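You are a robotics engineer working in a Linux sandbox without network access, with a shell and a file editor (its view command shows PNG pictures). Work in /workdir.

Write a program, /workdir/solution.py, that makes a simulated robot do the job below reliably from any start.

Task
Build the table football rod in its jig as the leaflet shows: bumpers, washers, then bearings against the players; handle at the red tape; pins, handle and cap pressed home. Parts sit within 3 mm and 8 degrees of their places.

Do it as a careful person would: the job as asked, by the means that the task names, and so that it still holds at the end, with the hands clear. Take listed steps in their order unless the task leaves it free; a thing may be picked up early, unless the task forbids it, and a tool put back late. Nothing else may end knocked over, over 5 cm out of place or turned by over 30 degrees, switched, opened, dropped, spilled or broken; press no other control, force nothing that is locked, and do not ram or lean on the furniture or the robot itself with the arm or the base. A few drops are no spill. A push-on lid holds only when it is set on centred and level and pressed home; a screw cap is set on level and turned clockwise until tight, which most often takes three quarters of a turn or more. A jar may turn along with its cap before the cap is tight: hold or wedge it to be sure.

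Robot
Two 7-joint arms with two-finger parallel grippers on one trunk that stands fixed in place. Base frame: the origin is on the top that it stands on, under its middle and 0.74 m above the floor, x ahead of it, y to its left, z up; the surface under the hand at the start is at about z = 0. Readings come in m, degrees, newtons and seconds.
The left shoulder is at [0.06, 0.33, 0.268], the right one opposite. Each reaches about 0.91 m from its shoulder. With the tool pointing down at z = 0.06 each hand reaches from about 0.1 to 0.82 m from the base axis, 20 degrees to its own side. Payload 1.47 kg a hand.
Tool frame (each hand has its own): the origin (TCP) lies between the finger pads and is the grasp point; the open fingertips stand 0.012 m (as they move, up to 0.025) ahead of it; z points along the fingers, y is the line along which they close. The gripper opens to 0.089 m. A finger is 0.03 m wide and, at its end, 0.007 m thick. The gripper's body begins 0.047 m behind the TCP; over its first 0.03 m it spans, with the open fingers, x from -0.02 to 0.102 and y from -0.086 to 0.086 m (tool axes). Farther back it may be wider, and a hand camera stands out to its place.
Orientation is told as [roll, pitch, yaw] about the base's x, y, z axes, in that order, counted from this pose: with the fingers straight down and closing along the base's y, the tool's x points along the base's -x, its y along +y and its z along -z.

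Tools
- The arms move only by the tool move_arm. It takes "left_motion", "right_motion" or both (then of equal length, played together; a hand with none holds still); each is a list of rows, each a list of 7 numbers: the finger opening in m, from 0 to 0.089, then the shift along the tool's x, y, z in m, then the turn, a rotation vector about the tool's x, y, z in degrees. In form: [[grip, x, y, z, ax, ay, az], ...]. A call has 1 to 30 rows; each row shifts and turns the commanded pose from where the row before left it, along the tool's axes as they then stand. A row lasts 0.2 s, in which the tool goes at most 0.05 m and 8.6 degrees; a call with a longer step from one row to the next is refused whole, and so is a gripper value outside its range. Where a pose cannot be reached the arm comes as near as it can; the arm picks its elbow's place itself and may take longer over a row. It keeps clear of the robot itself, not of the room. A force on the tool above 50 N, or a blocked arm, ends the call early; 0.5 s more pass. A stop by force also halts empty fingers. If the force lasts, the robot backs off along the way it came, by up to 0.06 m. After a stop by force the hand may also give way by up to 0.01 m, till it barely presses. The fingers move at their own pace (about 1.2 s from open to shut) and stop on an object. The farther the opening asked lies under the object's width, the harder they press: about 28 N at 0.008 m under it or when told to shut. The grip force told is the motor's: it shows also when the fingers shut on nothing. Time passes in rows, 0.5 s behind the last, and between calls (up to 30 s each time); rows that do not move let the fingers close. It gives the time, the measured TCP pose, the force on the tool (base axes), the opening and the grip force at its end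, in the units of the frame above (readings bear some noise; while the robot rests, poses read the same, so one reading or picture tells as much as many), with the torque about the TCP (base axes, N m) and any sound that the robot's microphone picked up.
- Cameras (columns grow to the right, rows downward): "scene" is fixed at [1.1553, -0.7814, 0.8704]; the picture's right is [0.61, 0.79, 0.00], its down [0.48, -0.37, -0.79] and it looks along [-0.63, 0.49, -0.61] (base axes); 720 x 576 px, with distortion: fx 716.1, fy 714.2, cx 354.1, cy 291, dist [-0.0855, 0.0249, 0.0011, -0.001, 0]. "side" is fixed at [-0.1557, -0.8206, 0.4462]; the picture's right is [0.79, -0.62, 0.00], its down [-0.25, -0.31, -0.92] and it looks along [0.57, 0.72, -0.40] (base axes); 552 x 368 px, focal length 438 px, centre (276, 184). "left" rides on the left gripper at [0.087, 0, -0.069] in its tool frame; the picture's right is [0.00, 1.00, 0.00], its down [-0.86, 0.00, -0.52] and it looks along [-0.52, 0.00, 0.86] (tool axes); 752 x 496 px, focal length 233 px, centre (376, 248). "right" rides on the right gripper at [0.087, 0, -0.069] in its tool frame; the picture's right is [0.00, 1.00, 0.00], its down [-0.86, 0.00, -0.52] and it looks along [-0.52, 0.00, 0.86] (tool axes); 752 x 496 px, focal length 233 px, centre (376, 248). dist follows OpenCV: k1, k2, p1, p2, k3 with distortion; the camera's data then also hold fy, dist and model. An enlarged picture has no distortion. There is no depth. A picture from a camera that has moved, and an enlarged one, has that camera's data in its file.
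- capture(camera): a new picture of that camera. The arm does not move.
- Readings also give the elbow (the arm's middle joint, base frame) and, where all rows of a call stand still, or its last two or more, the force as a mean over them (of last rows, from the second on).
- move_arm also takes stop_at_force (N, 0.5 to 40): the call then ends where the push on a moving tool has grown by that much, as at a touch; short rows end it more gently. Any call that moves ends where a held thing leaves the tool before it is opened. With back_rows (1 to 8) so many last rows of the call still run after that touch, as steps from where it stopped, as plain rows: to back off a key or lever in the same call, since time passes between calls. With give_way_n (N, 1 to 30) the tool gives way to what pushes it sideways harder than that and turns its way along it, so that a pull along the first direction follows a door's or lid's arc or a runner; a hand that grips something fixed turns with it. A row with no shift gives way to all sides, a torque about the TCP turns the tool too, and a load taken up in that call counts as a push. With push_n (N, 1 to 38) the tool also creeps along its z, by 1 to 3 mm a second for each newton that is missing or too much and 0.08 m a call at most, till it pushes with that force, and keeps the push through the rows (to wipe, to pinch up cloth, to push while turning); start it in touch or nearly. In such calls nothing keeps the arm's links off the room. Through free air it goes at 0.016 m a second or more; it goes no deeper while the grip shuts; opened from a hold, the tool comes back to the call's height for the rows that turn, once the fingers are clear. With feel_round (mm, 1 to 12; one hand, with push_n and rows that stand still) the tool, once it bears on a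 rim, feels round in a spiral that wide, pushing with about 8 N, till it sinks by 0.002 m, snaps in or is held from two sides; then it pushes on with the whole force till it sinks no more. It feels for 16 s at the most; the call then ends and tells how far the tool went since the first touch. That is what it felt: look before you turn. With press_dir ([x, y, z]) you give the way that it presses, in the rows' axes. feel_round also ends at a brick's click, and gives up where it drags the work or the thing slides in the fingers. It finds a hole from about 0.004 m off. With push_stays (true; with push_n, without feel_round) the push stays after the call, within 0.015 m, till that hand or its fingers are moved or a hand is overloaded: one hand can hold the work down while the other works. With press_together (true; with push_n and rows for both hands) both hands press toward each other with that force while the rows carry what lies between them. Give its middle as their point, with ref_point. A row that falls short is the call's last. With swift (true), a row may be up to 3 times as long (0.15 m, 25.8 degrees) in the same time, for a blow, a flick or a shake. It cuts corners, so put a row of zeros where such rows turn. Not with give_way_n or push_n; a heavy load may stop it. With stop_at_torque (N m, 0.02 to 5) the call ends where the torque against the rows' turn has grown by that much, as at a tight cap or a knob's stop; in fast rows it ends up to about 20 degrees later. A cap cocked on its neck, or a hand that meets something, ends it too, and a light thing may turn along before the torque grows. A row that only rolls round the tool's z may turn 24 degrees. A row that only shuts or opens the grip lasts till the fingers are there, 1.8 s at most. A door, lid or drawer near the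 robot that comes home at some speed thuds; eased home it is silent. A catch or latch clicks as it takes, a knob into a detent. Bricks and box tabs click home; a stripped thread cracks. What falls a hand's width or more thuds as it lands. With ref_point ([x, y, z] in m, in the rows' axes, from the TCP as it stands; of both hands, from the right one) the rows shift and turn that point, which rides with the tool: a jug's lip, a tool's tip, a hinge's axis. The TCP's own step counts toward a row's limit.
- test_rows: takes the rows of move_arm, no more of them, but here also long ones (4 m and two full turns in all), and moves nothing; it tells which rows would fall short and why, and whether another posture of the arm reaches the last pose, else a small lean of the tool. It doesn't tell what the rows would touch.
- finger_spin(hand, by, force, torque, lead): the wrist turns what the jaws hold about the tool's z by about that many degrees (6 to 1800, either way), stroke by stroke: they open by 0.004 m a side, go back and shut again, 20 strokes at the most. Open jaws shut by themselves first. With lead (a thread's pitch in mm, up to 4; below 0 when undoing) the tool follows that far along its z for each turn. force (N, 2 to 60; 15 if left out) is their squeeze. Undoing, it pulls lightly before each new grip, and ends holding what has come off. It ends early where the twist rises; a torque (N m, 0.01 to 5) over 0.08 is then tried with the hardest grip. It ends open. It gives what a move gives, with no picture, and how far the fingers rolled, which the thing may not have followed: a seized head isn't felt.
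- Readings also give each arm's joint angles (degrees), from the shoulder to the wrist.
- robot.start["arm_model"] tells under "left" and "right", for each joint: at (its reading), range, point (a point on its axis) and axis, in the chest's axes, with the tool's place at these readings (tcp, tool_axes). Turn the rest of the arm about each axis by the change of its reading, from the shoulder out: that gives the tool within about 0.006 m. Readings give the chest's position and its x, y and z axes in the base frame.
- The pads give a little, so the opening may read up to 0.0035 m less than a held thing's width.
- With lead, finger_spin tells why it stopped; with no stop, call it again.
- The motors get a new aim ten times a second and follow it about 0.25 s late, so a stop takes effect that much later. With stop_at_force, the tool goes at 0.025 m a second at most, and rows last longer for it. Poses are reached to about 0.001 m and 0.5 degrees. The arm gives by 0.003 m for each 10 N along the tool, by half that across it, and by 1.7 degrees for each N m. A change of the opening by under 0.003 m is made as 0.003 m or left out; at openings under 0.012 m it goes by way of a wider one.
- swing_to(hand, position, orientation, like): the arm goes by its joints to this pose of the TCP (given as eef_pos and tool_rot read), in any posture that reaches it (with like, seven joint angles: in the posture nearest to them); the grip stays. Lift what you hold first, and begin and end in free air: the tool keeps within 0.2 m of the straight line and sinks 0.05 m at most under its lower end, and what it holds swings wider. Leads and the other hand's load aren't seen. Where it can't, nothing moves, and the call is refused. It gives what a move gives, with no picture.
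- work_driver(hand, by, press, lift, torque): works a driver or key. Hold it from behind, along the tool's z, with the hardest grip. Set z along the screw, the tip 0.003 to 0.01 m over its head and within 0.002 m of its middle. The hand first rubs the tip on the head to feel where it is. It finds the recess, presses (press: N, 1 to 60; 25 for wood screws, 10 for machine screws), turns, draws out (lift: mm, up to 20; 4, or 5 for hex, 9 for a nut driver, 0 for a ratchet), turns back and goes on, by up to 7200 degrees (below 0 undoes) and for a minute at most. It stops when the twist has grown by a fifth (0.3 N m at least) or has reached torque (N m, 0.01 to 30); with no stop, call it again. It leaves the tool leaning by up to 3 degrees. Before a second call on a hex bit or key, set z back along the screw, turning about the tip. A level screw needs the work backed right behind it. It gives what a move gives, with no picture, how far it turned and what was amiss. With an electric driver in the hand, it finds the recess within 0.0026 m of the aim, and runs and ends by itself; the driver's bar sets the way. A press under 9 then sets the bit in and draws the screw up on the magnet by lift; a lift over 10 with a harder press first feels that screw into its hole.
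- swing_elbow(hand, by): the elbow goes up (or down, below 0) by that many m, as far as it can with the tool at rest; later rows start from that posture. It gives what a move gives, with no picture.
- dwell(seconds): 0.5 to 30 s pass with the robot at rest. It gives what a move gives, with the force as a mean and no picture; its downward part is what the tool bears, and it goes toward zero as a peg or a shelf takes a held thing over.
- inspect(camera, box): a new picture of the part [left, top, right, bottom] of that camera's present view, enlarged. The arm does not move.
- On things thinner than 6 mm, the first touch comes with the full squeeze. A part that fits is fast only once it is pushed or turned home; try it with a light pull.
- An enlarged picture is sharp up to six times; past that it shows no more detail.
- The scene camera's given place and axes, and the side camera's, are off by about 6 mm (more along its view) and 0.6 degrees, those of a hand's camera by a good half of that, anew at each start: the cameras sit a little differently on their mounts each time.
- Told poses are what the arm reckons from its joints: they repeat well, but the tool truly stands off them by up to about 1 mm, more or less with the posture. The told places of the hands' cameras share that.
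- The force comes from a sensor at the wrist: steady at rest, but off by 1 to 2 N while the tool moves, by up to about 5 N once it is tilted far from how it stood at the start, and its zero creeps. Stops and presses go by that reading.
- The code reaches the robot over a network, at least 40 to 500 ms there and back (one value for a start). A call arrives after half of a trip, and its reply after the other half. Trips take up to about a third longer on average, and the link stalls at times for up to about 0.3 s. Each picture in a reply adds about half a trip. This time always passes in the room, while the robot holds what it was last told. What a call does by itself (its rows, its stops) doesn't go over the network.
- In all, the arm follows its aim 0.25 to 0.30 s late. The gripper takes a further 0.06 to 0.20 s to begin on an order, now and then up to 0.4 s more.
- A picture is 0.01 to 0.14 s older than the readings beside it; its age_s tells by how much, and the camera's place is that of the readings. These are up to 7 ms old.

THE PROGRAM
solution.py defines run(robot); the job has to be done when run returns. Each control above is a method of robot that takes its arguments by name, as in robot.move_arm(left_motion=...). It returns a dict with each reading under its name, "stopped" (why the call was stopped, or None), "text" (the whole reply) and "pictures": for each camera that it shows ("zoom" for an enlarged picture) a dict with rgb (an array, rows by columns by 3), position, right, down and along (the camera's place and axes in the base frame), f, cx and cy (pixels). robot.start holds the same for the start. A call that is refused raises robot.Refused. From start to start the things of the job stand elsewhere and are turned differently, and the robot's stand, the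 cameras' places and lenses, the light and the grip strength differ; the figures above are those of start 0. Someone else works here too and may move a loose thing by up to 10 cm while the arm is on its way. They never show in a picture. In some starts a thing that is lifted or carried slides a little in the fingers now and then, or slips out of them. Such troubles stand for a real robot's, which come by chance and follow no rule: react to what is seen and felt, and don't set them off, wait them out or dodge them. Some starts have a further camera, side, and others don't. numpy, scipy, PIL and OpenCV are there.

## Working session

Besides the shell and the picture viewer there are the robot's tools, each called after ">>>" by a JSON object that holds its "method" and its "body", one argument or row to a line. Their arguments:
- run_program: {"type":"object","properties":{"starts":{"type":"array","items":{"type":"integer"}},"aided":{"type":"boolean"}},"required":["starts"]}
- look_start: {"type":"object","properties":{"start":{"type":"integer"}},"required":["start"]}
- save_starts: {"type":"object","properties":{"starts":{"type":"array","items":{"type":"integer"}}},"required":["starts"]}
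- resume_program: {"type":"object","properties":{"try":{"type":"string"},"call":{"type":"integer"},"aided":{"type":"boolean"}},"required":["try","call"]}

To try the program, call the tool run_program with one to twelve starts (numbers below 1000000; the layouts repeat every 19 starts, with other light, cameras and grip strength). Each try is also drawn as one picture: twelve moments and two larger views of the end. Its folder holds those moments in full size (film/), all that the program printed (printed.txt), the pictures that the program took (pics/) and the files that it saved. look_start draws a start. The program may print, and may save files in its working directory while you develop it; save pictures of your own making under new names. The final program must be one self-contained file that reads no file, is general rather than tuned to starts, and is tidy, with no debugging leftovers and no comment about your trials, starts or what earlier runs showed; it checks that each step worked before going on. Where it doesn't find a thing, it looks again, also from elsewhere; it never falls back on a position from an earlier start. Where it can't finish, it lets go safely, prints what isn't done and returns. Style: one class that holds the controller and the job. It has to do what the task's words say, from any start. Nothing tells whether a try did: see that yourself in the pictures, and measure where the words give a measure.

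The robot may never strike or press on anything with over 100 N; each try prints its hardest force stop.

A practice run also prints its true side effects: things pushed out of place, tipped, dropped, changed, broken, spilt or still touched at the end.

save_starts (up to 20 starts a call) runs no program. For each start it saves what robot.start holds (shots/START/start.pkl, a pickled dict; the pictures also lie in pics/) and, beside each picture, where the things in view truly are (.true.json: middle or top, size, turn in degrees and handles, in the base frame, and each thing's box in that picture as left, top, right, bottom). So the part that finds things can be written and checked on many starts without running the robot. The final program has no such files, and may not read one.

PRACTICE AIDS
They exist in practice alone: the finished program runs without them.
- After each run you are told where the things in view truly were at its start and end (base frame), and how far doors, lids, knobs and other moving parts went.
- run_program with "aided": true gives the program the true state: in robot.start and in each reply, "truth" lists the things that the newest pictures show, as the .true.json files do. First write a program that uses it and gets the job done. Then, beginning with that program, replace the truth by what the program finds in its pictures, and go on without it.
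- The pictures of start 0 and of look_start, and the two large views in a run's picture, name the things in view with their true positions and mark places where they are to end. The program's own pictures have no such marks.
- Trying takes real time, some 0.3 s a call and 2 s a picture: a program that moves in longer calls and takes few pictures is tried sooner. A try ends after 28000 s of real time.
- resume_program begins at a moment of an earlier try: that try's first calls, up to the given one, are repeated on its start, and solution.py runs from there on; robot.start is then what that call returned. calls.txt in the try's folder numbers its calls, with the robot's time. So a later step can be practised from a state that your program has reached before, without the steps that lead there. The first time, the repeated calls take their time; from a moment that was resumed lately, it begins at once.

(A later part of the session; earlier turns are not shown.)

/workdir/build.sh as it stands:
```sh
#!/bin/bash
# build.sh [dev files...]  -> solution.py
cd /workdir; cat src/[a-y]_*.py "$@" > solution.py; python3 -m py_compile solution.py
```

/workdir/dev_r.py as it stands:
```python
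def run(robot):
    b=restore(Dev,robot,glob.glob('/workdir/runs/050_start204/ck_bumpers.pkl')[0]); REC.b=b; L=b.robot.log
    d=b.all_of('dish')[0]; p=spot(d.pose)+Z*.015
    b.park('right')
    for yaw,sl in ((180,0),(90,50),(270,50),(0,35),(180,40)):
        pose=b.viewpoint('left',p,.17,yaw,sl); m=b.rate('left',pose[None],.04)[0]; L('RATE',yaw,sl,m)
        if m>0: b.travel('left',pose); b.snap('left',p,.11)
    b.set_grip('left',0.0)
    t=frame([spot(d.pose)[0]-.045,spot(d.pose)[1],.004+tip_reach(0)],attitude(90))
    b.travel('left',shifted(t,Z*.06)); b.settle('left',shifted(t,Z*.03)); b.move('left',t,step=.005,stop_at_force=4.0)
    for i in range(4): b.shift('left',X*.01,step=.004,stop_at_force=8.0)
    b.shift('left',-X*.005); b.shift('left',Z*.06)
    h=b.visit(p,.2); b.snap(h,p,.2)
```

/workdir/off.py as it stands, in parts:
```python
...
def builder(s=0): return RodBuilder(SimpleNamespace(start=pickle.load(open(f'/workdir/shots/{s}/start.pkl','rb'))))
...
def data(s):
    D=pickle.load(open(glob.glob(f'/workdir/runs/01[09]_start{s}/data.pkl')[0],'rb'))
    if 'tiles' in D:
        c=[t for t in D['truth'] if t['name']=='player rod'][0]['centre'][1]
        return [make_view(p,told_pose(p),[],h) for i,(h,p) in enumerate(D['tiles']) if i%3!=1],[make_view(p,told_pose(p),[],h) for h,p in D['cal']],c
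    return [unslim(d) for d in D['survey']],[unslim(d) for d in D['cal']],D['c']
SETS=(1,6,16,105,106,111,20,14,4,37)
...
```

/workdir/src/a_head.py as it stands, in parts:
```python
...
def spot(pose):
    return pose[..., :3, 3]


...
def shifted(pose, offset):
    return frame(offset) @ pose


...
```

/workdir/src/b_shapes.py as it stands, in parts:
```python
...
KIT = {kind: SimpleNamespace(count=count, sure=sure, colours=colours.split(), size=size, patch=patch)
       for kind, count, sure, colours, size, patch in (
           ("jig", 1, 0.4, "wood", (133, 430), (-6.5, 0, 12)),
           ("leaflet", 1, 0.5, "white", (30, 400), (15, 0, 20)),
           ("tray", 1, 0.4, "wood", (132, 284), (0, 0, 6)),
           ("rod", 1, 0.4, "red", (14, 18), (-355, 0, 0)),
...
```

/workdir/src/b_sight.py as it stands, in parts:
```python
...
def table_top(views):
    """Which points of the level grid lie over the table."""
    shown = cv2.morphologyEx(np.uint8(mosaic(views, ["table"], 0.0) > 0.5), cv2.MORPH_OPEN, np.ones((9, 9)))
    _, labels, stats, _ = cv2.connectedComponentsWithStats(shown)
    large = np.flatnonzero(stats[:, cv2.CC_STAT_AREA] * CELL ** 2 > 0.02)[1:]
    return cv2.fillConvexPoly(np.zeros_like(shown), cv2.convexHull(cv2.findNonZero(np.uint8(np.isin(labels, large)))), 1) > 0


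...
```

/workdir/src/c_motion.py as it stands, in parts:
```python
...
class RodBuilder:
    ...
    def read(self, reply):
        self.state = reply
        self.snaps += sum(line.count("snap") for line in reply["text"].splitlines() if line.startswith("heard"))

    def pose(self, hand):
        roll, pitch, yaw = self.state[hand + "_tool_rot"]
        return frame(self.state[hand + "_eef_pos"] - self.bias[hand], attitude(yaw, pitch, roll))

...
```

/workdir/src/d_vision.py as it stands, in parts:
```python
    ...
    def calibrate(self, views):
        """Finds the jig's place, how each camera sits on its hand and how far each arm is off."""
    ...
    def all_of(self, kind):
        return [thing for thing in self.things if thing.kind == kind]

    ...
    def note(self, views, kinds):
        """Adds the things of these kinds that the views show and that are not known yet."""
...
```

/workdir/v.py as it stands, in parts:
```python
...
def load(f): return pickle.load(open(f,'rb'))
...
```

```bash
cd /workdir && cat src/b_sight.py; cat t7.py; cat off.py | head -60; cat dev.py
```

```text
def tone(rgb):
    """Brightness and two hues on a log scale, on which light and colour cast only add a constant."""
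    mix = np.array([[0.2, 1.0, 0.0], [0.2, -1.0, 1.0], [0.2, 0.0, -1.0]], np.float32)
    return np.log(np.asarray(rgb, np.float32) + 10.0) @ mix


TONES = {name: tone(rgb) for name, rgb in COLOURS.items()}
MAIN_COLOURS = ["table", "wood", "yellow", "white", "black", "blue", "grey", "red"]
CELL = 0.002


def likeness(seen, expected):
    """1 where a contrast is the expected one, 0 where there is none, below 0 where it is opposite."""
    return 2.0 * (seen * expected).sum(-1) / ((seen ** 2).sum(-1) + (expected ** 2).sum(-1) + 1e-6)


def sample(image, pixels):
    flat = pixels.reshape(pixels.shape[0], -1, 2).astype(np.float32)
    values = cv2.remap(image, flat[..., 0], flat[..., 1], cv2.INTER_LINEAR, borderMode=cv2.BORDER_REPLICATE)
    return values.reshape(*pixels.shape[:-1], -1)


def depth_of(view, points):
    return (points - spot(view.pose)) @ axis(view.pose, 2)


def in_view(view, points, margin=2.0):
    pixels = project(view, points)
    return ((pixels > margin) & (pixels < view.size - margin)).all(-1) & (depth_of(view, points) > 0.02)


def first_hits(view, pixels, solids):
    """Which of the solids, pairs of a pose and a piece, each line of sight meets first; -1 for none."""
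    rays, eye = sight(view, pixels), spot(view.pose)
    rays /= np.linalg.norm(rays, axis=1, keepdims=True)
    nearest, owner = np.full(len(rays), np.inf), np.full(len(rays), -1)
    for index, (pose, part) in enumerate(solids):
        middle = placed(pose, (part.low + part.high) / 2) - eye
        close = np.flatnonzero(middle @ middle - (rays @ middle) ** 2 < ((part.high - part.low) ** 2).sum() / 4)
        if len(close):
            normals = part.planes[:, :3] @ pose[:3, :3].T
            slopes = rays[close] @ normals.T + 1e-12
            ways = (normals @ (spot(pose) - eye) - part.planes[:, 3]) / slopes
            enter = np.where(slopes < 0, ways, 0.0).max(1)
            hit = (enter < np.where(slopes > 0, ways, np.inf).min(1)) & (enter < nearest[close])
            nearest[close[hit]], owner[close[hit]] = enter[hit], index
    return owner


def outline(view, kind, pose, scenery=()):
    """The edges that a thing shows in a view: points in its frame, outward normals in the picture,
    pixels to the metre, and the contrasts across them for each ground that may lie behind."""
    pieces = DRAWINGS[kind]
    spacing = np.clip(np.linalg.norm(pieces[0].high - pieces[0].low) / 40, 0.0008, 0.005)
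    points, normals, owners = [np.zeros((0, 3))], [np.zeros((0, 2))], [np.zeros(0, int)]
    for index, part in enumerate(pieces):
        corners = placed(pose, part.corners)
        if depth_of(view, corners).min() < 0.02:
            continue
        pixels = project(view, corners)
        ring = cv2.convexHull(pixels.astype(np.float32), returnPoints=False)[:, 0]
        after = np.roll(ring, -1)
        sides = pixels[after] - pixels[ring]
        lengths = np.linalg.norm(sides, axis=1) + 1e-9
        ends = np.cumsum(lengths)
        count = max(12, int(ends[-1] * depth_of(view, corners).mean() / view.f / spacing))
        along = (np.arange(count) + 0.5) * ends[-1] / count
        side = np.searchsorted(ends, along)
        share = ((ends[side] - along) / lengths[side])[:, None]
        points.append(part.corners[ring[side]] * share + part.corners[after[side]] * (1 - share))
        normals.append(sides[side][:, ::-1] * [1, -1] / lengths[side, None])
        owners.append(np.full(count, index))
    points, normals, owners = map(np.concatenate, (points, normals, owners))
    shown = in_view(view, placed(pose, points))
    points, normals, owners = points[shown], normals[shown], owners[shown]
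    pixels = project(view, placed(pose, points))
    scale = view.f / depth_of(view, placed(pose, points))
    solids = [(pose, part) for part in pieces] + list(scenery) + view.hidden
    step = normals * scale[:, None] * 0.0004
    inner, outer = first_hits(view, np.concatenate([pixels - step, pixels + step]), solids).reshape(2, -1)
    tones = np.array([TONES[part.colour] for _, part in solids] + [TONES["table"]])
    ground = np.where((outer < 0)[:, None], TONES["wood"], tones[outer])
    contrasts = tones[owners][:, None] - np.stack([tones[outer], ground], 1)
    kept = (inner == owners) & (outer < len(solids) - len(view.hidden)) & (np.linalg.norm(contrasts[:, 0], axis=1) > 0.2)
    return SimpleNamespace(points=points[kept], normals=normals[kept], scale=scale[kept], contrasts=contrasts[kept],
                           share=kept.sum() / max(1, kept.sum() + (~shown).sum()))


def agreement(image, edges, pixels, across):
    """How well the picture shows the edges' contrasts at pixels, given as edges by trials by 2."""
    step = (edges.normals * np.maximum(1.2, across * edges.scale)[:, None])[:, None]
    seen = sample(image, pixels - step) - sample(image, pixels + step)
    return likeness(seen[:, :, None], edges.contrasts[:, None]).max(2)


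def search(view, kind, poses, reach, scenery=(), plane=(X, Y)):
    """The best match among poses that are each shifted within a plane by up to a reach, and its score."""
    step = max(0.0015, reach / 8)
    line = np.arange(-reach, reach + 1e-6, step)
    shifts = np.stack(np.meshgrid(line, line), -1).reshape(-1, 2)
    best = poses[0], -1.0
    for pose in poses:
        edges = outline(view, kind, pose, scenery)
        if len(edges.points) >= 10:
            points = placed(pose, edges.points)
            pixels = project(view, points)
            slopes = np.stack([project(view, points + way * 0.001) - pixels for way in plane], 1) / 0.001
            scores = agreement(view.tones, edges, pixels[:, None] + shifts @ slopes, step).mean(0)
            scores *= min(1.0, edges.share + 0.3)
            if scores.max() > best[1]:
                best = shifted(pose, shifts[scores.argmax()] @ np.array(plane)), float(scores.max())
    return best


def trace(view, edges, pose, reach):
    """Where the picture shows each edge, within a reach of its place, and how surely."""
    offsets = np.linspace(-reach, reach, 25)
    pixels = project(view, placed(pose, edges.points))[:, None] + (
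        edges.normals * edges.scale[:, None])[:, None] * offsets[:, None]
    step = (edges.normals * np.maximum(0.8, 0.00025 * edges.scale)[:, None])[:, None]
    slope = np.linalg.norm(sample(view.smooth, pixels - step) - sample(view.smooth, pixels + step), axis=2)
    sure = np.maximum(agreement(view.tones, edges, pixels, 0.0008), 0.0)
    merit = np.sqrt(slope) * sure ** 2 * np.exp(-0.3 * (offsets / reach) ** 2)
    near = np.abs(offsets - offsets[merit.argmax(1)][:, None]) <= np.maximum(0.0005, 1.5 / edges.scale)[:, None]
    weights = near * slope ** 4 + 1e-9
    weights /= weights.sum(1, keepdims=True)
    return (pixels * weights[..., None]).sum(1), (sure * weights).sum(1)


def fit(views, kind, pose, spread, scenery=(), axes=np.eye(3), reach=0.003):
    """Fits a thing's pose to its edges in some views; returns the pose and a mark from 0 to 1.

    The spread tells how far it may be off along and about the axes, in mm and degrees."""
    sigma = np.array(spread, float) * ([MM] * 3 + [np.pi / 180] * 3)
    pivot = frame(spot(pose), axes)
    values = np.zeros(6)

    def moved(values):
        return pivot @ twist(values * sigma) @ inverse(pivot) @ pose

    def misses(trial, found):
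        return np.concatenate([((project(view, placed(trial, edges.points)) - pixels) * edges.normals).sum(1)
                               / edges.scale for view, edges, pixels, _ in found])

    for width in np.geomspace(reach, 0.0012, 3 if reach < 0.005 else 5):
        found = [(view, outline(view, kind, moved(values), scenery)) for view in views]
        found = [(view, edges, *trace(view, edges, moved(values), width)) for view, edges in found if len(edges.points)]
        if sum(len(edges.points) for _, edges, _, _ in found) < 10:
            return pose, 0.0
        sure = np.concatenate([row[3] for row in found])
        for _ in range(4):
            miss = misses(moved(values), found)
            slopes = np.column_stack([(misses(moved(values + 0.01 * step), found) - miss) / 0.01 if free else 0 * miss
                                      for step, free in zip(np.eye(6), sigma)])
            weights = sure ** 2 / (1.0 + (miss / (width / 3)) ** 2) * 12.0 / len(miss) / 0.0003 ** 2
            values -= np.linalg.solve(slopes.T * weights @ slopes + np.eye(6), slopes.T @ (weights * miss) + values)
    loose = 0.0005 + 0.5 / np.concatenate([edges.scale for _, edges, _, _ in found])
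    return moved(values), float(np.mean(sure / (1.0 + (misses(moved(values), found) / loose) ** 4)))


def level_grid(height):
    """Points of a level plane over all that the arms reach."""
    grid = np.stack(np.meshgrid(np.arange(0.0, 0.72, CELL), np.arange(-0.72, 0.72, CELL), indexing="ij"), -1)
    return np.dstack([grid, np.full(grid.shape[:2], height)])


def colour_names(view):
    """Which of the main colours each pixel of a wide view has, judged beside the table's."""
    points = level_grid(0.0)[30:250:3, 90:-90:3].reshape(-1, 3)
    shown = np.append(project(view, points[in_view(view, points)]), [view.centre], 0)
    seen = sample(view.smooth, shown[None])[0]
    darker = seen[np.argsort(seen.sum(1))[len(seen) // 10:len(seen) * 6 // 10 + 1]]
    gain = np.median(darker, 0) * 1.06 / COLOURS["table"]
    palette = tone(np.minimum(gain * [COLOURS[name] for name in MAIN_COLOURS], 255.0))
    return np.argmin([((view.tones - entry) ** 2).sum(2) for entry in palette], 0)


def mosaic(views, colours, height):
    """How surely each point of a level plane shows one of some colours."""
    grid = level_grid(height)
    total, weights = np.zeros(grid.shape[:2]), np.full(grid.shape[:2], 0.002)
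    for view in views:
        if view.names is None:
            view.names = colour_names(view)
        rays = grid - spot(view.pose)
        weight = in_view(view, grid) * (rays[..., 2] ** 2 / (rays ** 2).sum(-1)) ** 2
        total += weight * sample(np.float32(np.isin(MAIN_COLOURS, colours))[view.names], project(view, grid))[..., 0]
        weights += weight
    return total / weights


def table_top(views):
    """Which points of the level grid lie over the table."""
    shown = cv2.morphologyEx(np.uint8(mosaic(views, ["table"], 0.0) > 0.5), cv2.MORPH_OPEN, np.ones((9, 9)))
    _, labels, stats, _ = cv2.connectedComponentsWithStats(shown)
    large = np.flatnonzero(stats[:, cv2.CC_STAT_AREA] * CELL ** 2 > 0.02)[1:]
    return cv2.fillConvexPoly(np.zeros_like(shown), cv2.convexHull(cv2.findNonZero(np.uint8(np.isin(labels, large)))), 1) > 0


def patches(views, colours, size, height, area):
    """Places on a level plane that show a patch of these colours and this size, the clearest first."""
    inner = np.round(np.array(size[::-1]) / CELL / 2).astype(int) * 2 + 1
    outer = inner + 2 * max(3, inner.min() // 4)
    shown = mosaic(views, colours, height) * area
    middle = cv2.blur(shown, inner.tolist())
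    border = (cv2.blur(shown, outer.tolist()) * outer.prod() - middle * inner.prod()) / (outer.prod() - inner.prod())
    score = cv2.GaussianBlur(middle - border * (1.0 if min(size) < 0.04 else 0.5), (0, 0), 0.7)
    peaks = (score >= cv2.dilate(score, np.ones(np.maximum(inner[::-1], 7)))) & (score > 0.05)
    return level_grid(height)[peaks][np.argsort(-score[peaks])]


def finger_pieces(opening):
    """The fingers as they hide things from the hand's own camera."""
    half, tip = opening / 2 / MM, tip_reach(opening) / MM
    return [block("black", x, (sign * near, sign * far), z) for sign in (-1, 1) for x, near, far, z in (
        (15.5, half - 0.3, half + 7.5, (tip - 40, tip + 0.5)), (10, half, half + 14.5, (tip - 44, tip - 7)),
        (17, half + 1, half + 30, (tip - 70, tip - 34)))]


def make_view(picture, pose, hidden, hand=None):
    smooth = cv2.GaussianBlur(picture["rgb"], (0, 0), 0.9).astype(np.float32)
    return SimpleNamespace(smooth=smooth, tones=tone(smooth), f=picture["f"], pose=pose, hidden=hidden,
                           hand=hand, names=None,
                           centre=np.array([picture["cx"], picture["cy"]]) - 0.5,
                           size=np.array(smooth.shape[1::-1], float))

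exec(open('/workdir/off.py').read())
def go(s,show=()):
    views,cal,c=data(s); b=builder(s%19); b.trace=[]; t0=time.time()
    b.table=table_top(views); out=[]
    def note(kinds):
        for kind in kinds:
            b.trace=[]; b.note(views,[kind]); n=KIT[kind].count
            ms=[(m,sc) for k,sc,p,m in b.trace if any(t.pose is p for t in b.things)]; bad=[(m,sc) for k,sc,p,m in b.trace if not any(np.linalg.norm(spot(t.pose)-spot(p))<.01 for t in b.all_of(kind))]
            out.append('%s%s %s%s'%(kind[:4],'!!' if len(ms)<n else '',','.join('%d'%(m*100) for m,_ in ms),'(x%d)'%(max(bad)[0]*100) if bad else ''))
            if kind in show: print(kind,' '.join('(%d,%d)%.2f/%.2f'%(*(spot(p)[:2]*1e3),sc,m) for k,sc,p,m in b.trace))
    note(['jig']); b.trace=[]; b.calibrate(cal); j=b.all_of('jig')[0].pose
    if 0: print(s,'cal',b.trace[0][0],b.trace[0][1].round(2),'jig',((spot(j)-[.31,c,0])*1e3).round(1),round(heading(axis(j,0)),2),'bias',*[(b.bias[h]*1e3).round(1) for h in HANDS])
    for v in views: v.pose=shifted(v.pose@b.mount_error[v.hand],-b.bias[v.hand])
    note([k for k in KIT if k !='jig']); print(s,' '.join(out),'%.0fs'%(time.time()-t0))
    L=b.all_of('leaflet')[0].pose; print('     leaflet',((spot(L)-[.518,c+.012,0])*1e3).round(),round(heading(axis(L,0)),1),'pins',[(spot(t.pose)[:2]*1e3).round().astype(int).tolist() for t in b.all_of('pin')])
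    return b,views
def plan_pic(b,views):
    g=level_grid(.01); T=np.zeros(g.shape[:2]+(3,)); W=np.zeros(g.shape[:2])
    for v in views:
        r=g-spot(v.pose); w=in_view(v,g)*r[...,2]**2/(r**2).sum(-1); k=w>W; T[k]=sample(v.smooth,project(v,g))[k]; W[k]=w[k]
    im=cv2.resize(T.astype(np.uint8),None,fx=2,fy=2)
    for t in b.things:
        for p in DRAWINGS[t.kind]:
            q=(placed(t.pose,p.corners)[:,1::-1]+[.72,0])/.001
            cv2.polylines(im,[np.round(cv2.convexHull(q.astype(np.float32))).astype(np.int32)],True,(0,255,0) if t.kind!='pin' else (0,255,255),1)
    return np.ascontiguousarray(im[::-1,::-1][30:-40,120:-120])
if __name__=='__main__':
    S=[int(a) for a in sys.argv[1].split(',')] if sys.argv[1]!='all' else SETS; ims=[]
    for s in S:
        b,views=go(s,sys.argv[2:]); ims.append(plan_pic(b,views)); pickle.dump((b.robot.start,{k:v for k,v in b.__dict__.items() if k not in('robot','trace')},0),open(f'/tmp/found{s}.pkl','wb'))
    sheet(ims,2,950,labels=S)
# offline: a builder on a saved start
import glob,pickle,time,sys
for _f in sorted(glob.glob('/workdir/src/[a-y]_*.py')): _src=globals().get('_src','')+open(_f).read()
exec(compile(_src,'/workdir/solution.py','exec'))
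np.set_printoptions(precision=4,suppress=True,linewidth=160)
def builder(s=0): return RodBuilder(SimpleNamespace(start=pickle.load(open(f'/workdir/shots/{s}/start.pkl','rb'))))
def ckpt(path,cls=None):
    start,d,n=pickle.load(open(path,'rb')); cls=cls or RodBuilder; b=cls.__new__(cls); b.__dict__.update(d); b.robot=SimpleNamespace(start=start); return b
from PIL import Image
def overlay(view,items,size=None,crop=None):
    im=np.clip(view.smooth,0,255).astype(np.uint8).copy(); k=2; im=cv2.resize(im,None,fx=k,fy=k,interpolation=cv2.INTER_CUBIC); allp=[]
    for it in items:
        kind,pose=it[:2]; e=outline(view,kind,pose,it[2] if len(it)>2 else ())
        if not len(e.points): continue
        p=(project(view,placed(pose,e.points))+.5)*k-.5; allp.append(p)
        for q in p: cv2.circle(im,tuple(np.round(q*8).astype(int)),12,(0,255,0),-1,cv2.LINE_AA,3)
    if crop and allp:
        p=np.concatenate(allp); c=(p.min(0)+p.max(0))/2; r=(p.max(0)-p.min(0)).max()*crop/2+10
        im=cv2.warpAffine(im,np.array([[200/r,0,200-c[0]*200/r],[0,200/r,200-c[1]*200/r]]),(400,400),flags=cv2.INTER_AREA)
    return im
def sheet(ims,cols,w,name='m0',labels=None):
    h=int(max(i.shape[0]*w/i.shape[1] for i in ims)); M=np.zeros((h*((len(ims)+cols-1)//cols),w*cols,3),np.uint8)
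    for j,i in enumerate(ims):
        i=cv2.resize(i,(w,int(i.shape[0]*w/i.shape[1])),interpolation=cv2.INTER_AREA)
        if labels: cv2.putText(i,str(labels[j]),(3,14),0,.45,(0,255,255),1,cv2.LINE_AA)
        M[h*(j//cols):h*(j//cols)+i.shape[0],w*(j%cols):w*(j%cols+1)]=i
    Image.fromarray(M).save(f'/workdir/pics/{name}.png')
def unslim(d):
    v=make_view(dict(rgb=d['rgb'],f=d['f'],cx=d['centre'][0]+.5,cy=d['centre'][1]+.5),d['pose'],[(d['tool'],p) for p in finger_pieces(d['width'])],d['hand']); return v
def data(s):
    D=pickle.load(open(glob.glob(f'/workdir/runs/01[09]_start{s}/data.pkl')[0],'rb'))
    if 'tiles' in D:
        c=[t for t in D['truth'] if t['name']=='player rod'][0]['centre'][1]
        return [make_view(p,told_pose(p),[],h) for i,(h,p) in enumerate(D['tiles']) if i%3!=1],[make_view(p,told_pose(p),[],h) for h,p in D['cal']],c
    return [unslim(d) for d in D['survey']],[unslim(d) for d in D['cal']],D['c']
SETS=(1,6,16,105,106,111,20,14,4,37)
def vload(run,n):
    d=pickle.load(open(glob.glob(f'/workdir/runs/{run}*/v{n:03d}.pkl')[0],'rb')); d['rgb']=cv2.imdecode(d['rgb'],1); v=unslim(d); v.d=d; v.n=n; return v
def fits_of(run):
    out=[]; f=open(glob.glob(f'/workdir/runs/{run}*/fits.pkl')[0],'rb')
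    while True:
        try: out.append(pickle.load(f))
        except EOFError: return out
def big(v,kind,pose,r=0.022,at=None,gamma=.6,cut=0,draw=True):
    c=placed(pose,extent(kind)[0] if at is None else at); m=project(v,c); R=v.f*r/depth_of(v,c); k=300/R
    A=np.array([[k,0,300-m[0]*k],[0,k,300-m[1]*k]]); im=cv2.warpAffine(v.d['rgb'],A,(600,600),flags=cv2.INTER_CUBIC); im=(255*(im/255.)**gamma).astype(np.uint8)
    for part in DRAWINGS[kind]*draw:
        if depth_of(v,placed(pose,part.corners)).min()<.02: continue
        p=project(v,placed(pose,part.corners))@A[:,:2].T+A[:,2]; h=cv2.convexHull((p*16).astype(np.int32)); cv2.polylines(im,[h],True,(0,255,0),1,cv2.LINE_AA,4)
    return im[:,cut:600-cut]

import pickle, os, sys, time, traceback
np.set_printoptions(precision=4,suppress=True,linewidth=160)
class Proxy:
    def __init__(s,robot,start):
        s.r=robot; s.start=start; s.f=open('log.txt','a'); s.n=0; s.Refused=robot.Refused; s.truth={}; s.pics=[]
    def log(s,*a): print(*a,file=s.f,flush=True)
    def __getattr__(s,name):
        fn=getattr(s.r,name)
        def call(**k):
            s.n+=1
            try: r=fn(**k)
            except s.r.Refused as e:
                s.log(s.n,name,'REFUSED',e); raise
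            if 'truth' in r: s.truth=r['truth']
            who='<'.join(f.name for f in traceback.extract_stack()[-2:-7:-1] if f.name not in('run','<module>'))
            if name=='inspect': s.log(s.n,'inspect',k['camera'],who); return r
            if 'time' not in r: return r
            hs=[h for h in HANDS if k.get('hand')==h or h+'_motion' in k] or HANDS
            opt={a:b for a,b in k.items() if a not in('left_motion','right_motion','hand','position','orientation','like')}
            s.log(s.n,'%.0fs'%r['time'],who,opt or '',*['%s p%s r%s F%s w%.1f/%.0f'%(h[0].upper(),np.round(np.array(r[h+'_eef_pos'])*1e3,1).tolist(),r[h+'_tool_rot'],r[h+'_contact_force'],r[h+'_grip_width']*1e3,r[h+'_grasp_force']) for h in hs],
                  ('q%s'%np.round(r[hs[0]+'_joint angles']).astype(int).tolist() if name=='swing_to' else ''), 'STOP '+str(r['stopped'])[:150] if r['stopped'] else '',
                  ' | '.join(l[:260] for l in r['text'].split('\n') if not l.startswith(('left_','right_','chest','time')) and l.strip() and 'joints allow' not in l and 'stops so far' not in l and (not r['stopped'] or 'heard' in l)))
            return r
        return call
def dump(b,name):
    d={k:v for k,v in b.__dict__.items() if k!='robot' and not callable(v)}
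    pickle.dump((b.robot.start,d,b.robot.n),open(name+'.pkl','wb')); b.robot.log('CHECKPOINT',name,b.robot.n)
def restore(cls,robot,path):
    start,d,n=pickle.load(open(path,'rb')); b=cls.__new__(cls); b.snaps=0; b.__dict__.update(d); b.robot=Proxy(robot,start); b.robot.n=n; return b
```

```bash
cd /workdir && echo 'def run(robot): fresh(robot)' > dev_r.py && ./build.sh dev.py dev_a.py dev_r.py && ls runs | tail -12; df -h /workdir | tail -1
```

```text
043_start0
044_start0
045_start0
046_start0
047_start0
048_start0
049_start0
050_start201
050_start202
050_start204
050_start213
051_start204
/dev/vda        252G  3.9G   78G   5% /
```

```bash
cd /workdir && cat > t7.py <<'EOF'
exec(open('/workdir/off.py').read())
def go(s):
    views,cal,c=data(s); b=builder(s%19); t0=time.time()
    b.table=table_top(views); out=[]
    det=b.detect
    def d2(views,kind,*a):
        r=det(views,kind,*a); out.append('%s%s %s'%(kind[:4],'!!' if len(r)<KIT[kind].count else '',','.join('%d'%(m*100) for m,_ in r))); return r
    b.detect=d2
    b.note(views,['jig']); b.calibrate(cal)
    for v in views: v.pose=shifted(v.pose@b.mount_error[v.hand],-b.bias[v.hand])
    b.note(views,KIT); print(s,' '.join(out),'%.0fs'%(time.time()-t0),[(spot(t.pose)[:2]*1e3).round().tolist() for t in b.all_of('dish')],flush=True)
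    del b.detect
    return b,views
if __name__=='__main__':
    for s in [int(a) for a in sys.argv[1].split(',')] if sys.argv[1]!='all' else SETS: go(s)
EOF
(OMP_NUM_THREADS=1 python3 t7.py 1,6,16,105,106 > /tmp/a.txt 2>&1 &) ; OMP_NUM_THREADS=1 python3 t7.py 111,20,14,4,37 > /tmp/b.txt 2>&1; sleep 15; cat /tmp/a.txt /tmp/b.txt
python3 - <<'EOF'
import json,glob
for s in (1,6,16,105,106,111,20,14,4,37):
    for f in glob.glob(f'/workdir/shots/{s%19}/**/*scene*.true.json',recursive=True)[:1]:
        t=json.load(open(f)); t=t if isinstance(t,list) else t.get('things',t)
        print(s,[ (x['name'],x.get('centre')) for x in t if 'dish' in x['name']])
EOF
```

```text
1 jig 63 leaf 68 tray 54 rod 54 play 62,53,46 ches 51,46,38 pin  40 rest 62,48 dish 66 bear 62,59 hand 64 bump 82,72 wash 73,68 cap 57 pin 79,72,71 16s [[403.0, 472.0]]
6 jig 56 leaf 55 tray 54 rod 57 play 58,49,47 ches 56,41,39 pin  41 rest 56,51 dish 76 bear 61,60 hand 75 bump 74,65 wash 81,75 cap 58 pin 73,69,55 19s [[426.0, 480.0]]
16 jig 67 leaf 61 tray 59 rod 57 play 58,53,51 ches 54,47,42 pin  44 rest 60,51 dish 73 bear 61,59 hand 72 bump 78,72 wash 72,66 cap 57 pin 76,71,58 18s [[390.0, 443.0]]
105 jig 47 leaf 69 tray 52 rod 54 play 54,52,51 ches 51,46,40 pin  48 rest!! 55 dish 77 bear 60,55 hand 67 bump 82,74 wash 69,60 cap 49 pin 66,60,55 19s [[487.0, 414.0]]
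106 jig 51 leaf 64 tray 56 rod 56 play 53,52,47 ches 53,45,44 pin  44 rest 57,47 dish 85 bear 59,59 hand 65 bump 75,70 wash 79,72 cap 55 pin 70,68,68 16s [[547.0, 363.0]]
111 jig 72 leaf 69 tray 55 rod 51 play 58,54,52 ches 55,47,46 pin  52 rest 63,52 dish 82 bear 58,57 hand 67 bump 71,69 wash 72,68 cap 56 pin 75,71,62 16s [[390.0, 441.0]]
20 jig 62 leaf 67 tray 58 rod 56 play 58,49,43 ches 45,41,39 pin  48 rest 56,47 dish 68 bear 59,58 hand 68 bump 72,71 wash 72,67 cap 55 pin 79,75,71 15s [[403.0, 472.0]]
14 jig 49 leaf 78 tray 52 rod 58 play 64,63,61 ches 58,53,48 pin  44 rest 71,59 dish 85 bear 64,58 hand 77 bump 84,74 wash 72,65 cap 51 pin 79,75,71 15s [[306.0, 305.0]]
4 jig 55 leaf 50 tray 59 rod 59 play 58,48,44 ches 50,48,39 pin  43 rest 57,55 dish 77 bear 61,61 hand 79 bump 74,70 wash 61,56 cap 57 pin 78,75,73 24s [[539.0, 500.0]]
37 jig 48 leaf 74 tray 58 rod 59 play 61,57,53 ches 58,56,56 pin  48 rest 61,49 dish 80 bear 65,62 hand 80 bump 83,74 wash 72,66 cap 48 pin 79,72,70 17s [[400.0, 418.0]]
1 []
6 []
16 []
105 []
106 []
111 []
20 []
14 []
4 []
37 []
```

>>> {"method": "run_program", "body": {
  "starts": [213,204,211,215]
}}

```text
start 213: the program ran to its end; ended at 1099 s after 670 calls; force stops 0; side effects: none; picture: runs/052_start213/film.png
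truly, at the start (base frame, m): football player middle [0.363, 0.27, 0.013], turned -116.0 degrees; player chest middle [0.447, 0.073, 0.007], turned -115.0 degrees; football player middle [0.459, 0.374, 0.013], turned -70.0 degrees; player chest middle [0.253, 0.273, 0.007], turned -142.0 degrees; football player middle [0.294, 0.487, 0.013], turned -109.0 degrees; player chest middle [0.304, -0.214, 0.007], turned -50.0 degrees; player rod middle [0.188, 0.03, 0.022], turned 90.0 degrees; rod bumper middle [0.405, -0.17, 0.019], turned 90.0 degrees; rod bumper middle [0.473, -0.17, 0.019], turned 90.0 degrees; rod washer middle [0.405, -0.218, 0.021], turned 90.0 degrees; rod washer middle [0.473, -0.218, 0.021], turned 90.0 degrees; rod bearing middle [0.405, -0.266, 0.025], turned -126.0 degrees; rod bearing middle [0.473, -0.266, 0.025], turned -126.0 degrees; end cap middle [0.473, -0.339, 0.017], turned -90.0 degrees; push pin middle [0.081, -0.058, 0.004], turned 29.0 degrees; push pin middle [0.323, -0.271, 0.004], turned 115.0 degrees
truly, at the end (base frame, m): football player middle [0.295, 0.2, 0.043], turned -90.0 degrees; player chest middle [0.309, -0.139, 0.053], turned 90.0 degrees; football player middle [0.295, -0.14, 0.043], turned -90.0 degrees; player chest middle [0.309, 0.2, 0.053], turned -90.0 degrees; football player middle [0.295, 0.03, 0.043], turned -90.0 degrees; player chest middle [0.31, 0.031, 0.053], turned 90.0 degrees; player rod middle [0.309, 0.03, 0.045], turned 0.0 degrees; rod bumper middle [0.405, -0.17, 0.019], turned 90.0 degrees; rod bumper middle [0.473, -0.17, 0.019], turned 90.0 degrees; rod washer middle [0.405, -0.218, 0.021], turned 90.0 degrees; rod washer middle [0.473, -0.218, 0.021], turned 90.0 degrees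; rod bearing middle [0.405, -0.266, 0.025], turned -126.0 degrees; rod bearing middle [0.473, -0.266, 0.025], turned -126.0 degrees; end cap middle [0.473, -0.339, 0.017], turned -90.0 degrees; push pin middle [0.081, -0.058, 0.004], turned 29.0 degrees; push pin middle [0.309, -0.14, 0.051], turned 45.0 degrees
room for the rod again
room for the rod again
rod again
Stopped: a pin could not be taken. Not done: pin 3, bumpers, washers, bearings, handle and cap, last look

start 204: the program ran to its end; ended at 1736 s after 1346 calls; force stops 0; side effects: none; picture: runs/052_start204/film.png
truly, at the start (base frame, m): football player middle [0.408, 0.083, 0.013], turned -100.0 degrees; player chest middle [0.27, 0.126, 0.007], turned -168.0 degrees; football player middle [0.444, 0.195, 0.013], turned -71.0 degrees; player chest middle [0.46, -0.299, 0.007], turned 8.0 degrees; football player middle [0.278, 0.213, 0.013], turned -85.0 degrees; player chest middle [0.521, 0.107, 0.007], turned 121.0 degrees; player rod middle [0.188, -0.17, 0.022], turned 90.0 degrees; rod bumper middle [0.405, -0.37, 0.019], turned 90.0 degrees; rod bumper middle [0.473, -0.37, 0.019], turned 90.0 degrees; rod washer middle [0.405, -0.418, 0.021], turned 90.0 degrees; rod washer middle [0.473, -0.418, 0.021], turned 90.0 degrees; rod bearing middle [0.405, -0.466, 0.025], turned -126.0 degrees; rod bearing middle [0.473, -0.466, 0.025], turned -126.0 degrees; end cap middle [0.473, -0.539, 0.017], turned -90.0 degrees; push pin middle [0.229, 0.054, 0.004], turned -174.0 degrees; push pin middle [0.14, -0.44, 0.004], turned 93.0 degrees
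truly, at the end (base frame, m): football player middle [0.297, -0.17, 0.043], turned -90.0 degrees; player chest middle [0.311, -0.001, 0.053], turned -91.0 degrees; football player middle [0.297, -0.34, 0.043], turned -90.0 degrees; player chest middle [0.31, -0.339, 0.053], turned 90.0 degrees; football player middle [0.297, 0.0, 0.043], turned -90.0 degrees; player chest middle [0.311, -0.17, 0.053], turned 90.0 degrees; player rod middle [0.311, -0.169, 0.045], turned 0.0 degrees; rod bumper middle [0.31, -0.371, 0.045], turned 0.0 degrees; rod bumper middle [0.31, 0.032, 0.045], turned 0.0 degrees; rod washer middle [0.31, -0.385, 0.045], turned 0.0 degrees; rod washer middle [0.31, 0.045, 0.045], turned 0.0 degrees; rod bearing middle [0.311, 0.062, 0.045], turned 0.0 degrees; rod bearing middle [0.31, -0.401, 0.045], turned 0.0 degrees; end cap middle [0.311, 0.265, 0.045], turned -1.0 degrees; push pin middle [0.311, 0.0, 0.051], turned -1.0 degrees; push pin middle [0.311, -0.17, 0.051], turned 31.0 degrees
room for the rod LOST
rod again
pin 2 LOST
All parts are on their seats and pressed, but 4 of 5 push fits were heard to snap.

start 211: the program ran to its end; ended at 1142 s after 749 calls; force stops 1, the hardest at 54 N; side effects: none; picture: runs/052_start211/film.png
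truly, at the start (base frame, m): football player middle [0.381, 0.153, 0.013], turned -87.0 degrees; player chest middle [0.592, 0.162, 0.007], turned -164.0 degrees; football player middle [0.367, 0.235, 0.013], turned -96.0 degrees; player chest middle [0.408, -0.003, 0.007], turned -168.0 degrees; football player middle [0.528, 0.382, 0.013], turned 160.0 degrees; player chest middle [0.45, -0.238, 0.007], turned -22.0 degrees; player rod middle [0.188, -0.12, 0.022], turned 90.0 degrees; rod bumper middle [0.405, -0.32, 0.019], turned 90.0 degrees; rod bumper middle [0.473, -0.32, 0.019], turned 90.0 degrees; rod washer middle [0.405, -0.368, 0.021], turned 90.0 degrees; rod washer middle [0.473, -0.368, 0.021], turned 90.0 degrees; rod bearing middle [0.405, -0.416, 0.025], turned -126.0 degrees; rod bearing middle [0.473, -0.416, 0.025], turned -126.0 degrees; end cap middle [0.473, -0.489, 0.017], turned -90.0 degrees; push pin middle [0.233, -0.396, 0.004], turned 176.0 degrees; push pin middle [0.229, -0.353, 0.004], turned -141.0 degrees
truly, at the end (base frame, m): football player middle [0.296, -0.12, 0.043], turned -90.0 degrees; player chest middle [0.31, -0.12, 0.053], turned -89.0 degrees; football player middle [0.296, 0.05, 0.043], turned -90.0 degrees; player chest middle [0.31, -0.29, 0.053], turned -90.0 degrees; football player middle [0.296, -0.29, 0.043], turned -90.0 degrees; player chest middle [0.31, 0.051, 0.053], turned 90.0 degrees; player rod middle [0.31, -0.12, 0.045], turned 0.0 degrees; rod bumper middle [0.405, -0.32, 0.019], turned 90.0 degrees; rod bumper middle [0.473, -0.32, 0.019], turned 90.0 degrees; rod washer middle [0.405, -0.368, 0.021], turned 90.0 degrees; rod washer middle [0.473, -0.368, 0.021], turned 90.0 degrees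; rod bearing middle [0.405, -0.416, 0.025], turned -126.0 degrees; rod bearing middle [0.473, -0.416, 0.025], turned -126.0 degrees; end cap middle [0.473, -0.489, 0.017], turned -90.0 degrees; push pin middle [0.31, -0.29, 0.051], turned 103.0 degrees; push pin middle [0.222, -0.35, 0.005], turned -127.0 degrees
Stopped: a pin could not be taken. Not done: pin 3, bumpers, washers, bearings, handle and cap, last look

start 215: the program ran to its end; ended at 1023 s after 630 calls; force stops 0; side effects: none; picture: runs/052_start215/film.png
truly, at the start (base frame, m): football player middle [0.454, 0.263, 0.013], turned -86.0 degrees; player chest middle [0.252, 0.312, 0.007], turned 95.0 degrees; football player middle [0.43, 0.324, 0.013], turned -89.0 degrees; player chest middle [0.295, 0.222, 0.007], turned 18.0 degrees; football player middle [0.306, 0.421, 0.013], turned -85.0 degrees; player chest middle [0.439, 0.184, 0.007], turned -92.0 degrees; player rod middle [0.188, -0.02, 0.022], turned 90.0 degrees; rod bumper middle [0.405, -0.22, 0.019], turned 90.0 degrees; rod bumper middle [0.473, -0.22, 0.019], turned 90.0 degrees; rod washer middle [0.405, -0.268, 0.021], turned 90.0 degrees; rod washer middle [0.473, -0.268, 0.021], turned 90.0 degrees; rod bearing middle [0.405, -0.316, 0.025], turned -126.0 degrees; rod bearing middle [0.473, -0.316, 0.025], turned -126.0 degrees; end cap middle [0.473, -0.389, 0.017], turned -90.0 degrees; push pin middle [0.387, -0.101, 0.004], turned 69.0 degrees; push pin middle [0.29, -0.337, 0.004], turned -90.0 degrees
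truly, at the end (base frame, m): football player middle [0.296, -0.019, 0.043], turned -90.0 degrees; player chest middle [0.309, -0.02, 0.053], turned 89.0 degrees; football player middle [0.295, -0.191, 0.043], turned -90.0 degrees; player chest middle [0.31, 0.15, 0.053], turned -90.0 degrees; football player middle [0.297, 0.149, 0.043], turned -90.0 degrees; player chest middle [0.31, -0.191, 0.058], turned -90.0 degrees; player rod middle [0.31, -0.021, 0.046], turned 0.0 degrees; rod bumper middle [0.405, -0.22, 0.019], turned 90.0 degrees; rod bumper middle [0.473, -0.22, 0.019], turned 90.0 degrees; rod washer middle [0.405, -0.268, 0.021], turned 90.0 degrees; rod washer middle [0.473, -0.268, 0.021], turned 90.0 degrees; rod bearing middle [0.405, -0.316, 0.025], turned -126.0 degrees; rod bearing middle [0.473, -0.316, 0.025], turned -126.0 degrees; end cap middle [0.473, -0.389, 0.017], turned -90.0 degrees; push pin middle [0.387, -0.101, 0.004], turned 69.0 degrees; push pin middle [0.257, -0.295, 0.005], turned 60.0 degrees
player 3 again
player 3 LOST
room for the rod LOST
room for the rod again
room for the rod again
rod again
Stopped: a pin could not be taken. Not done: pin 1, pin 2, pin 3, bumpers, washers, bearings, handle and cap, last look
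```

```bash
cd /workdir && cat lg.sh c.sh vw.py; for s in 213 211 215; do echo == $s; grep -E "STEP|PLAN pin|FOUND|DETECT pin|STOP force|SLID" runs/052_start$s/log.txt | cut -c1-170 | tail -22; done
```

```text
#!/bin/bash
# lg.sh PATTERN [n] [run prefix]: grep a run's log (newest by default); FROM=pattern starts there
d=$(ls -d /workdir/runs/${3}* | tail -1); awk -v p="${FROM:-.}" '$0~p{f=1} f' $d/log.txt | grep -v '<settle' | grep -E "$1" | sed -e 's/play<//; s/move<//; s/shift<//; s/stops so far.*//; s/stopped in row \([0-9]*\) ([a-z]* hand): the force on the tool changed.*/r\1/; s/{.stop_at_force.: \([0-9.]*\)}/<\1N>/; s/<logged//; s/<insist//g; s/, /,/g; s/-0\.0\([],]\)/0\1/g; s/\([[,]\)0\.0\([],]\)/\10\2/g' | cut -c1-${W:-170} | ${CUT:-tail} -${2:-30}
#!/bin/bash
# c.sh RUN FROM TO : compact log between two patterns
sed -n "/$2/,/$3/p" /workdir/runs/$1*/log.txt | grep -v 'inspect\|pic [0-9]' | sed -e 's/play<//; s/move_all<//; s/move<//; s/shift<//; s/stops so far.*//; s/stopped in row \([0-9]*\) ([a-z]* hand): the force on the tool changed.*/r\1/; s/{.stop_at_force.: \([0-9.]*\)}/<\1N>/; s/<logged//; s/<insist//g; s/, /,/g; s/-0\.0\([],]\)/0\1/g; s/\([[,]\)0\.0\([],]\)/\10\2/g; s/^\([0-9]*\) [0-9]*s /\1 /' | cut -c1-${W:-150}
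# vw.py RUN n n n [-c cols] : views with the fitted outlines (each fit its own tile), 'r' suffix = raw
from off import *
run=sys.argv[1]; F=fits_of(run) if glob.glob(f'/workdir/runs/{run}*/fits.pkl') else []; ims=[];L=[]; cols=4; w=320
for a in sys.argv[2:]:
    if a[0]=='c': cols=int(a[1:]); continue
    if a[0]=='w': w=int(a[1:]); continue
    n=int(a.rstrip('rl')); v=vload(run,n); fs=[f for f in F if f[0]==n]
    if a.endswith('l'): fs=fs[-1:]
    if a.endswith('r') or not fs: ims.append(v.d['rgb']); L.append(n); continue
    for f in fs: ims.append(overlay(v,[(f[1],f[3])])); L.append('%d %s %.2f'%(n,f[1],f[4]))
sheet(ims,cols,w,labels=L)
== 213
STEP player 2 True snaps 0
STEP player 3 True snaps 0
STEP room at the ends True snaps 0
STEP room for the rod False snaps 0
  PLAN pin 2 left via [427. 173.   6.] 1.20 w12 dem0.00
STEP room for the rod False snaps 0
STEP room for the rod True snaps 0
STEP rod False snaps 0
STEP rod True snaps 0
STEP chest 1 True snaps 0
STEP chest 2 True snaps 0
STEP chest 3 True snaps 0
  PLAN pin 1 left via [147. -13.   6.] 0.62 w12 dem0.48
  PLAN pin 2 left direct 1.14 w12 dem0.05
  PLAN pin 3 right via [140. -14.   6.] -0.78 w12 dem0.48
STEP pin 1 True snaps 1
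  PLAN pin 1 left via [147. -13.   6.] 0.62 w12 dem0.48
  PLAN pin 3 right via [140. -14.   6.] -0.78 w12 dem0.48
  PLAN pin 1 left direct 1.20 w12 dem0.00
  PLAN pin 3 right via [167.  67.   6.] -0.78 w12 dem0.48
STEP pin 2 True snaps 2
  PLAN pin 3 right via [140. -14.   6.] -0.78 w12 dem0.48
== 211
STEP chest 3 True snaps 0
  PLAN pin 1 left via [133. -13.   6.] 0.39 w12 dem0.28
  PLAN pin 2 right direct 0.63 w12 dem0.05
  PLAN pin 3 left via [133. -13.   6.] 0.86 w12 dem0.28
STEP pin 1 True snaps 1
  PLAN pin 1 left via [133. -13.   6.] 0.39 w12 dem0.28
  PLAN pin 3 left via [133. -13.   6.] 0.86 w12 dem0.28
  PLAN pin 1 left via [426.   0.   6.] 0.39 w12 dem0.28
  PLAN pin 3 left direct 1.14 w12 dem0.05
STEP pin 2 True snaps 2
  PLAN pin 1 left via [133. -13.   6.] 0.39 w12 dem0.28
  PLAN pin 1 left via [133. -13.   6.] 0.40 w12 dem0.28
  PLAN pin 1 left via [133. -13.   6.] 0.35 w12 dem0.28
  PLAN pin 1 left direct 1.05 w12 dem0.05
  DETECT pin []
  DETECT pin []
  DETECT pin [([231, -339, 6], -128, 0.79)]
  FOUND pin 1 [133. -13.   6.] -> [ 230. -338.    6.] 
  PLAN pin 1 left via [133. -13.   6.] 0.60 w12 dem0.18
  PLAN pin 1 left via [133. -13.   6.] 0.63 w12 dem0.18
  PLAN pin 1 left via [133. -13.   6.] 0.65 w12 dem0.18
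  PLAN pin 1 left via [133. -13.   6.] 0.65 w12 dem0.18
== 215
  PLAN pin 3 right via [153.  -7.   6.] 0.10 w8 dem0.52
  PLAN pin 1 left direct 1.20 w12 dem0.00
  PLAN pin 2 right direct 0.86 w12 dem0.05
  PLAN pin 3 right via [153.  -7.   6.] 0.10 w8 dem0.52
  PLAN pin 1 left direct 1.20 w12 dem0.00
  PLAN pin 2 right direct 0.86 w12 dem0.05
  PLAN pin 3 right via [153.  -7.   6.] 0.10 w8 dem0.52
  PLAN pin 1 left direct 1.20 w12 dem0.00
  PLAN pin 2 right direct 0.86 w12 dem0.05
  PLAN pin 3 right via [153.  -7.   6.] 0.10 w8 dem0.52
  PLAN pin 1 left direct 1.20 w12 dem0.00
  PLAN pin 2 right direct 0.86 w12 dem0.05
  PLAN pin 3 right via [153.  -7.   6.] 0.10 w8 dem0.52
  PLAN pin 1 left direct 1.20 w12 dem0.00
  PLAN pin 2 right direct 0.86 w12 dem0.05
  PLAN pin 3 right via [153.  -7.   6.] 0.10 w8 dem0.52
  PLAN pin 1 left direct 1.20 w12 dem0.00
  PLAN pin 2 right direct 0.86 w12 dem0.05
  PLAN pin 3 right via [153.  -7.   6.] 0.10 w8 dem0.52
  PLAN pin 1 left direct 1.20 w12 dem0.00
  PLAN pin 2 right direct 0.86 w12 dem0.05
  PLAN pin 3 right via [153.  -7.   6.] 0.10 w8 dem0.52
```

```bash
cd /workdir && for s in 213 211 215; do echo == $s; grep -E "DETECT (pin|rest|chest)" runs/052_start$s/log.txt | head -4| cut -c1-170; done; grep -E "STEP|FOUND|SLID|STOP|PLAN (player|chest)" runs/052_start215/log.txt | sed 's/stopped in row.*//' | cut -c1-150 | grep -v "feel_down" | head -60
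```

```text
== 213
  DETECT chest [([447, 73, 0], 155, 0.55), ([303, -215, 0], -139, 0.45), ([252, 273, 0], -51, 0.43)]
  DETECT pin block [([410, -43, 0], 0, 0.45)]
  DETECT rest [([188, -261, 0], 0, 0.56), ([187, 320, 0], 0, 0.53)]
  DETECT pin [([109, -194, 6], -77, 0.77), ([329, -284, 6], 115, 0.76), ([671, 211, 6], 66, 0.53)]
== 211
  DETECT chest [([591, 162, 0], -74, 0.59), ([408, -4, 0], -78, 0.53), ([450, -239, 0], -112, 0.52)]
  DETECT pin block [([410, -193, 0], 0, 0.48)]
  DETECT rest [([188, 169, 0], -1, 0.56), ([188, -411, 0], 1, 0.51)]
  DETECT pin [([240, -345, 6], -138, 0.72), ([247, -397, 6], 177, 0.7), ([386, 70, 6], -31, 0.63)]
== 215
  DETECT chest [([441, 184, 0], -2, 0.57), ([254, 311, 0], 6, 0.43), ([297, 222, 0], 108, 0.38)]
  DETECT pin block [([411, -93, 0], 1, 0.33)]
  DETECT rest [([188, -309, 0], -1, 0.52), ([190, 271, 0], -1, 0.52)]
  DETECT pin [([290, -323, 6], -89, 0.72), ([549, -318, 6], 78, 0.72), ([383, -113, 6], 68, 0.59)]
  PLAN player 1 left direct 0.83 w40 dem0.00
  PLAN player 2 left direct 0.95 w40 dem0.00
  PLAN player 3 left direct 0.94 w40 dem0.00
STEP player 1 True snaps 0
  PLAN player 1 left direct 0.83 w40 dem0.00
  PLAN player 3 left direct 0.95 w40 dem0.00
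127 208s play<fit_player<logged<insist<insist {'push_n': 6.0, 'feel_round': 4.0} L p[309.3, -19.1, 57.8] r[0.7, 0.1, -179.8] F[-0.2, -0.6, 0.9] w40.0/
STEP player 2 True snaps 0
  PLAN player 1 left direct 0.83 w40 dem0.00
163 260s play<fit_player<logged<insist<insist {'push_n': 6.0, 'feel_round': 4.0} L p[313.0, 150.7, 61.5] r[0.6, 0.4, 179.9] F[-0.3, 0.1, 1.3] w40.0/24
STEP player 3 False snaps 0
  PLAN player 1 left direct 0.86 w40 dem0.00
  INHAND player SLID [ 4.1 -0.2 -9.5] 26.1
STEP player 3 LOST
  FOUND player 1 [453. 320.   0.] -> [453. 320.   0.] 
  PLAN player 1 left direct 0.95 w40 dem0.00
STEP player 3 True snaps 0
STEP room at the ends True snaps 0
  PLAN chest 3 right via [440.  40.   0.] 1.03 w30 dem0.00
256 398s swing<travel<put_down<clear_line<logged  R p[413.8, 92.1, 124.0] r[0.1, 0.1, -67.8] F[0.4, -0.2, -0.6] w21.8/0 q[50, 22, 0, 106, 0, 52, -62] 
STEP room for the rod LOST
  FOUND chest 3 [414.  92.  91.] -> [422. 105.   0.] 
STEP room for the rod False snaps 0
  FOUND pin 1 [ 291. -323.    6.] -> [ 246. -288.    6.] 
STEP room for the rod False snaps 0
STEP room for the rod True snaps 0
350 580s play<move_all<shift_both<lay_rod<logged {'stop_at_force': 3.0} L p[317.1, 205.7, 63.4] r[-19.9, 0.0, -90.1] F[0.5, 0.5, 0.1] w15.5/25 R p[316
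STEP rod False snaps 0
409 667s play<move_all<shift_both<lay_rod<logged {'stop_at_force': 3.0} L p[310.3, 99.3, 64.4] r[0.3, 0.2, -90.1] F[-0.4, 1.6, -0.5] w15.2/24 R p[316.
STEP rod True snaps 0
  PLAN chest 1 left direct 1.20 w30 dem0.00
  PLAN chest 2 right direct 1.07 w30 dem0.00
  PLAN chest 3 left direct 1.20 w30 dem0.00
STEP chest 1 True snaps 0
  PLAN chest 2 right direct 1.20 w30 dem0.00
  PLAN chest 3 left direct 1.20 w30 dem0.00
STEP chest 2 True snaps 0
  PLAN chest 3 left direct 1.20 w30 dem0.00
STEP chest 3 True snaps 0
```

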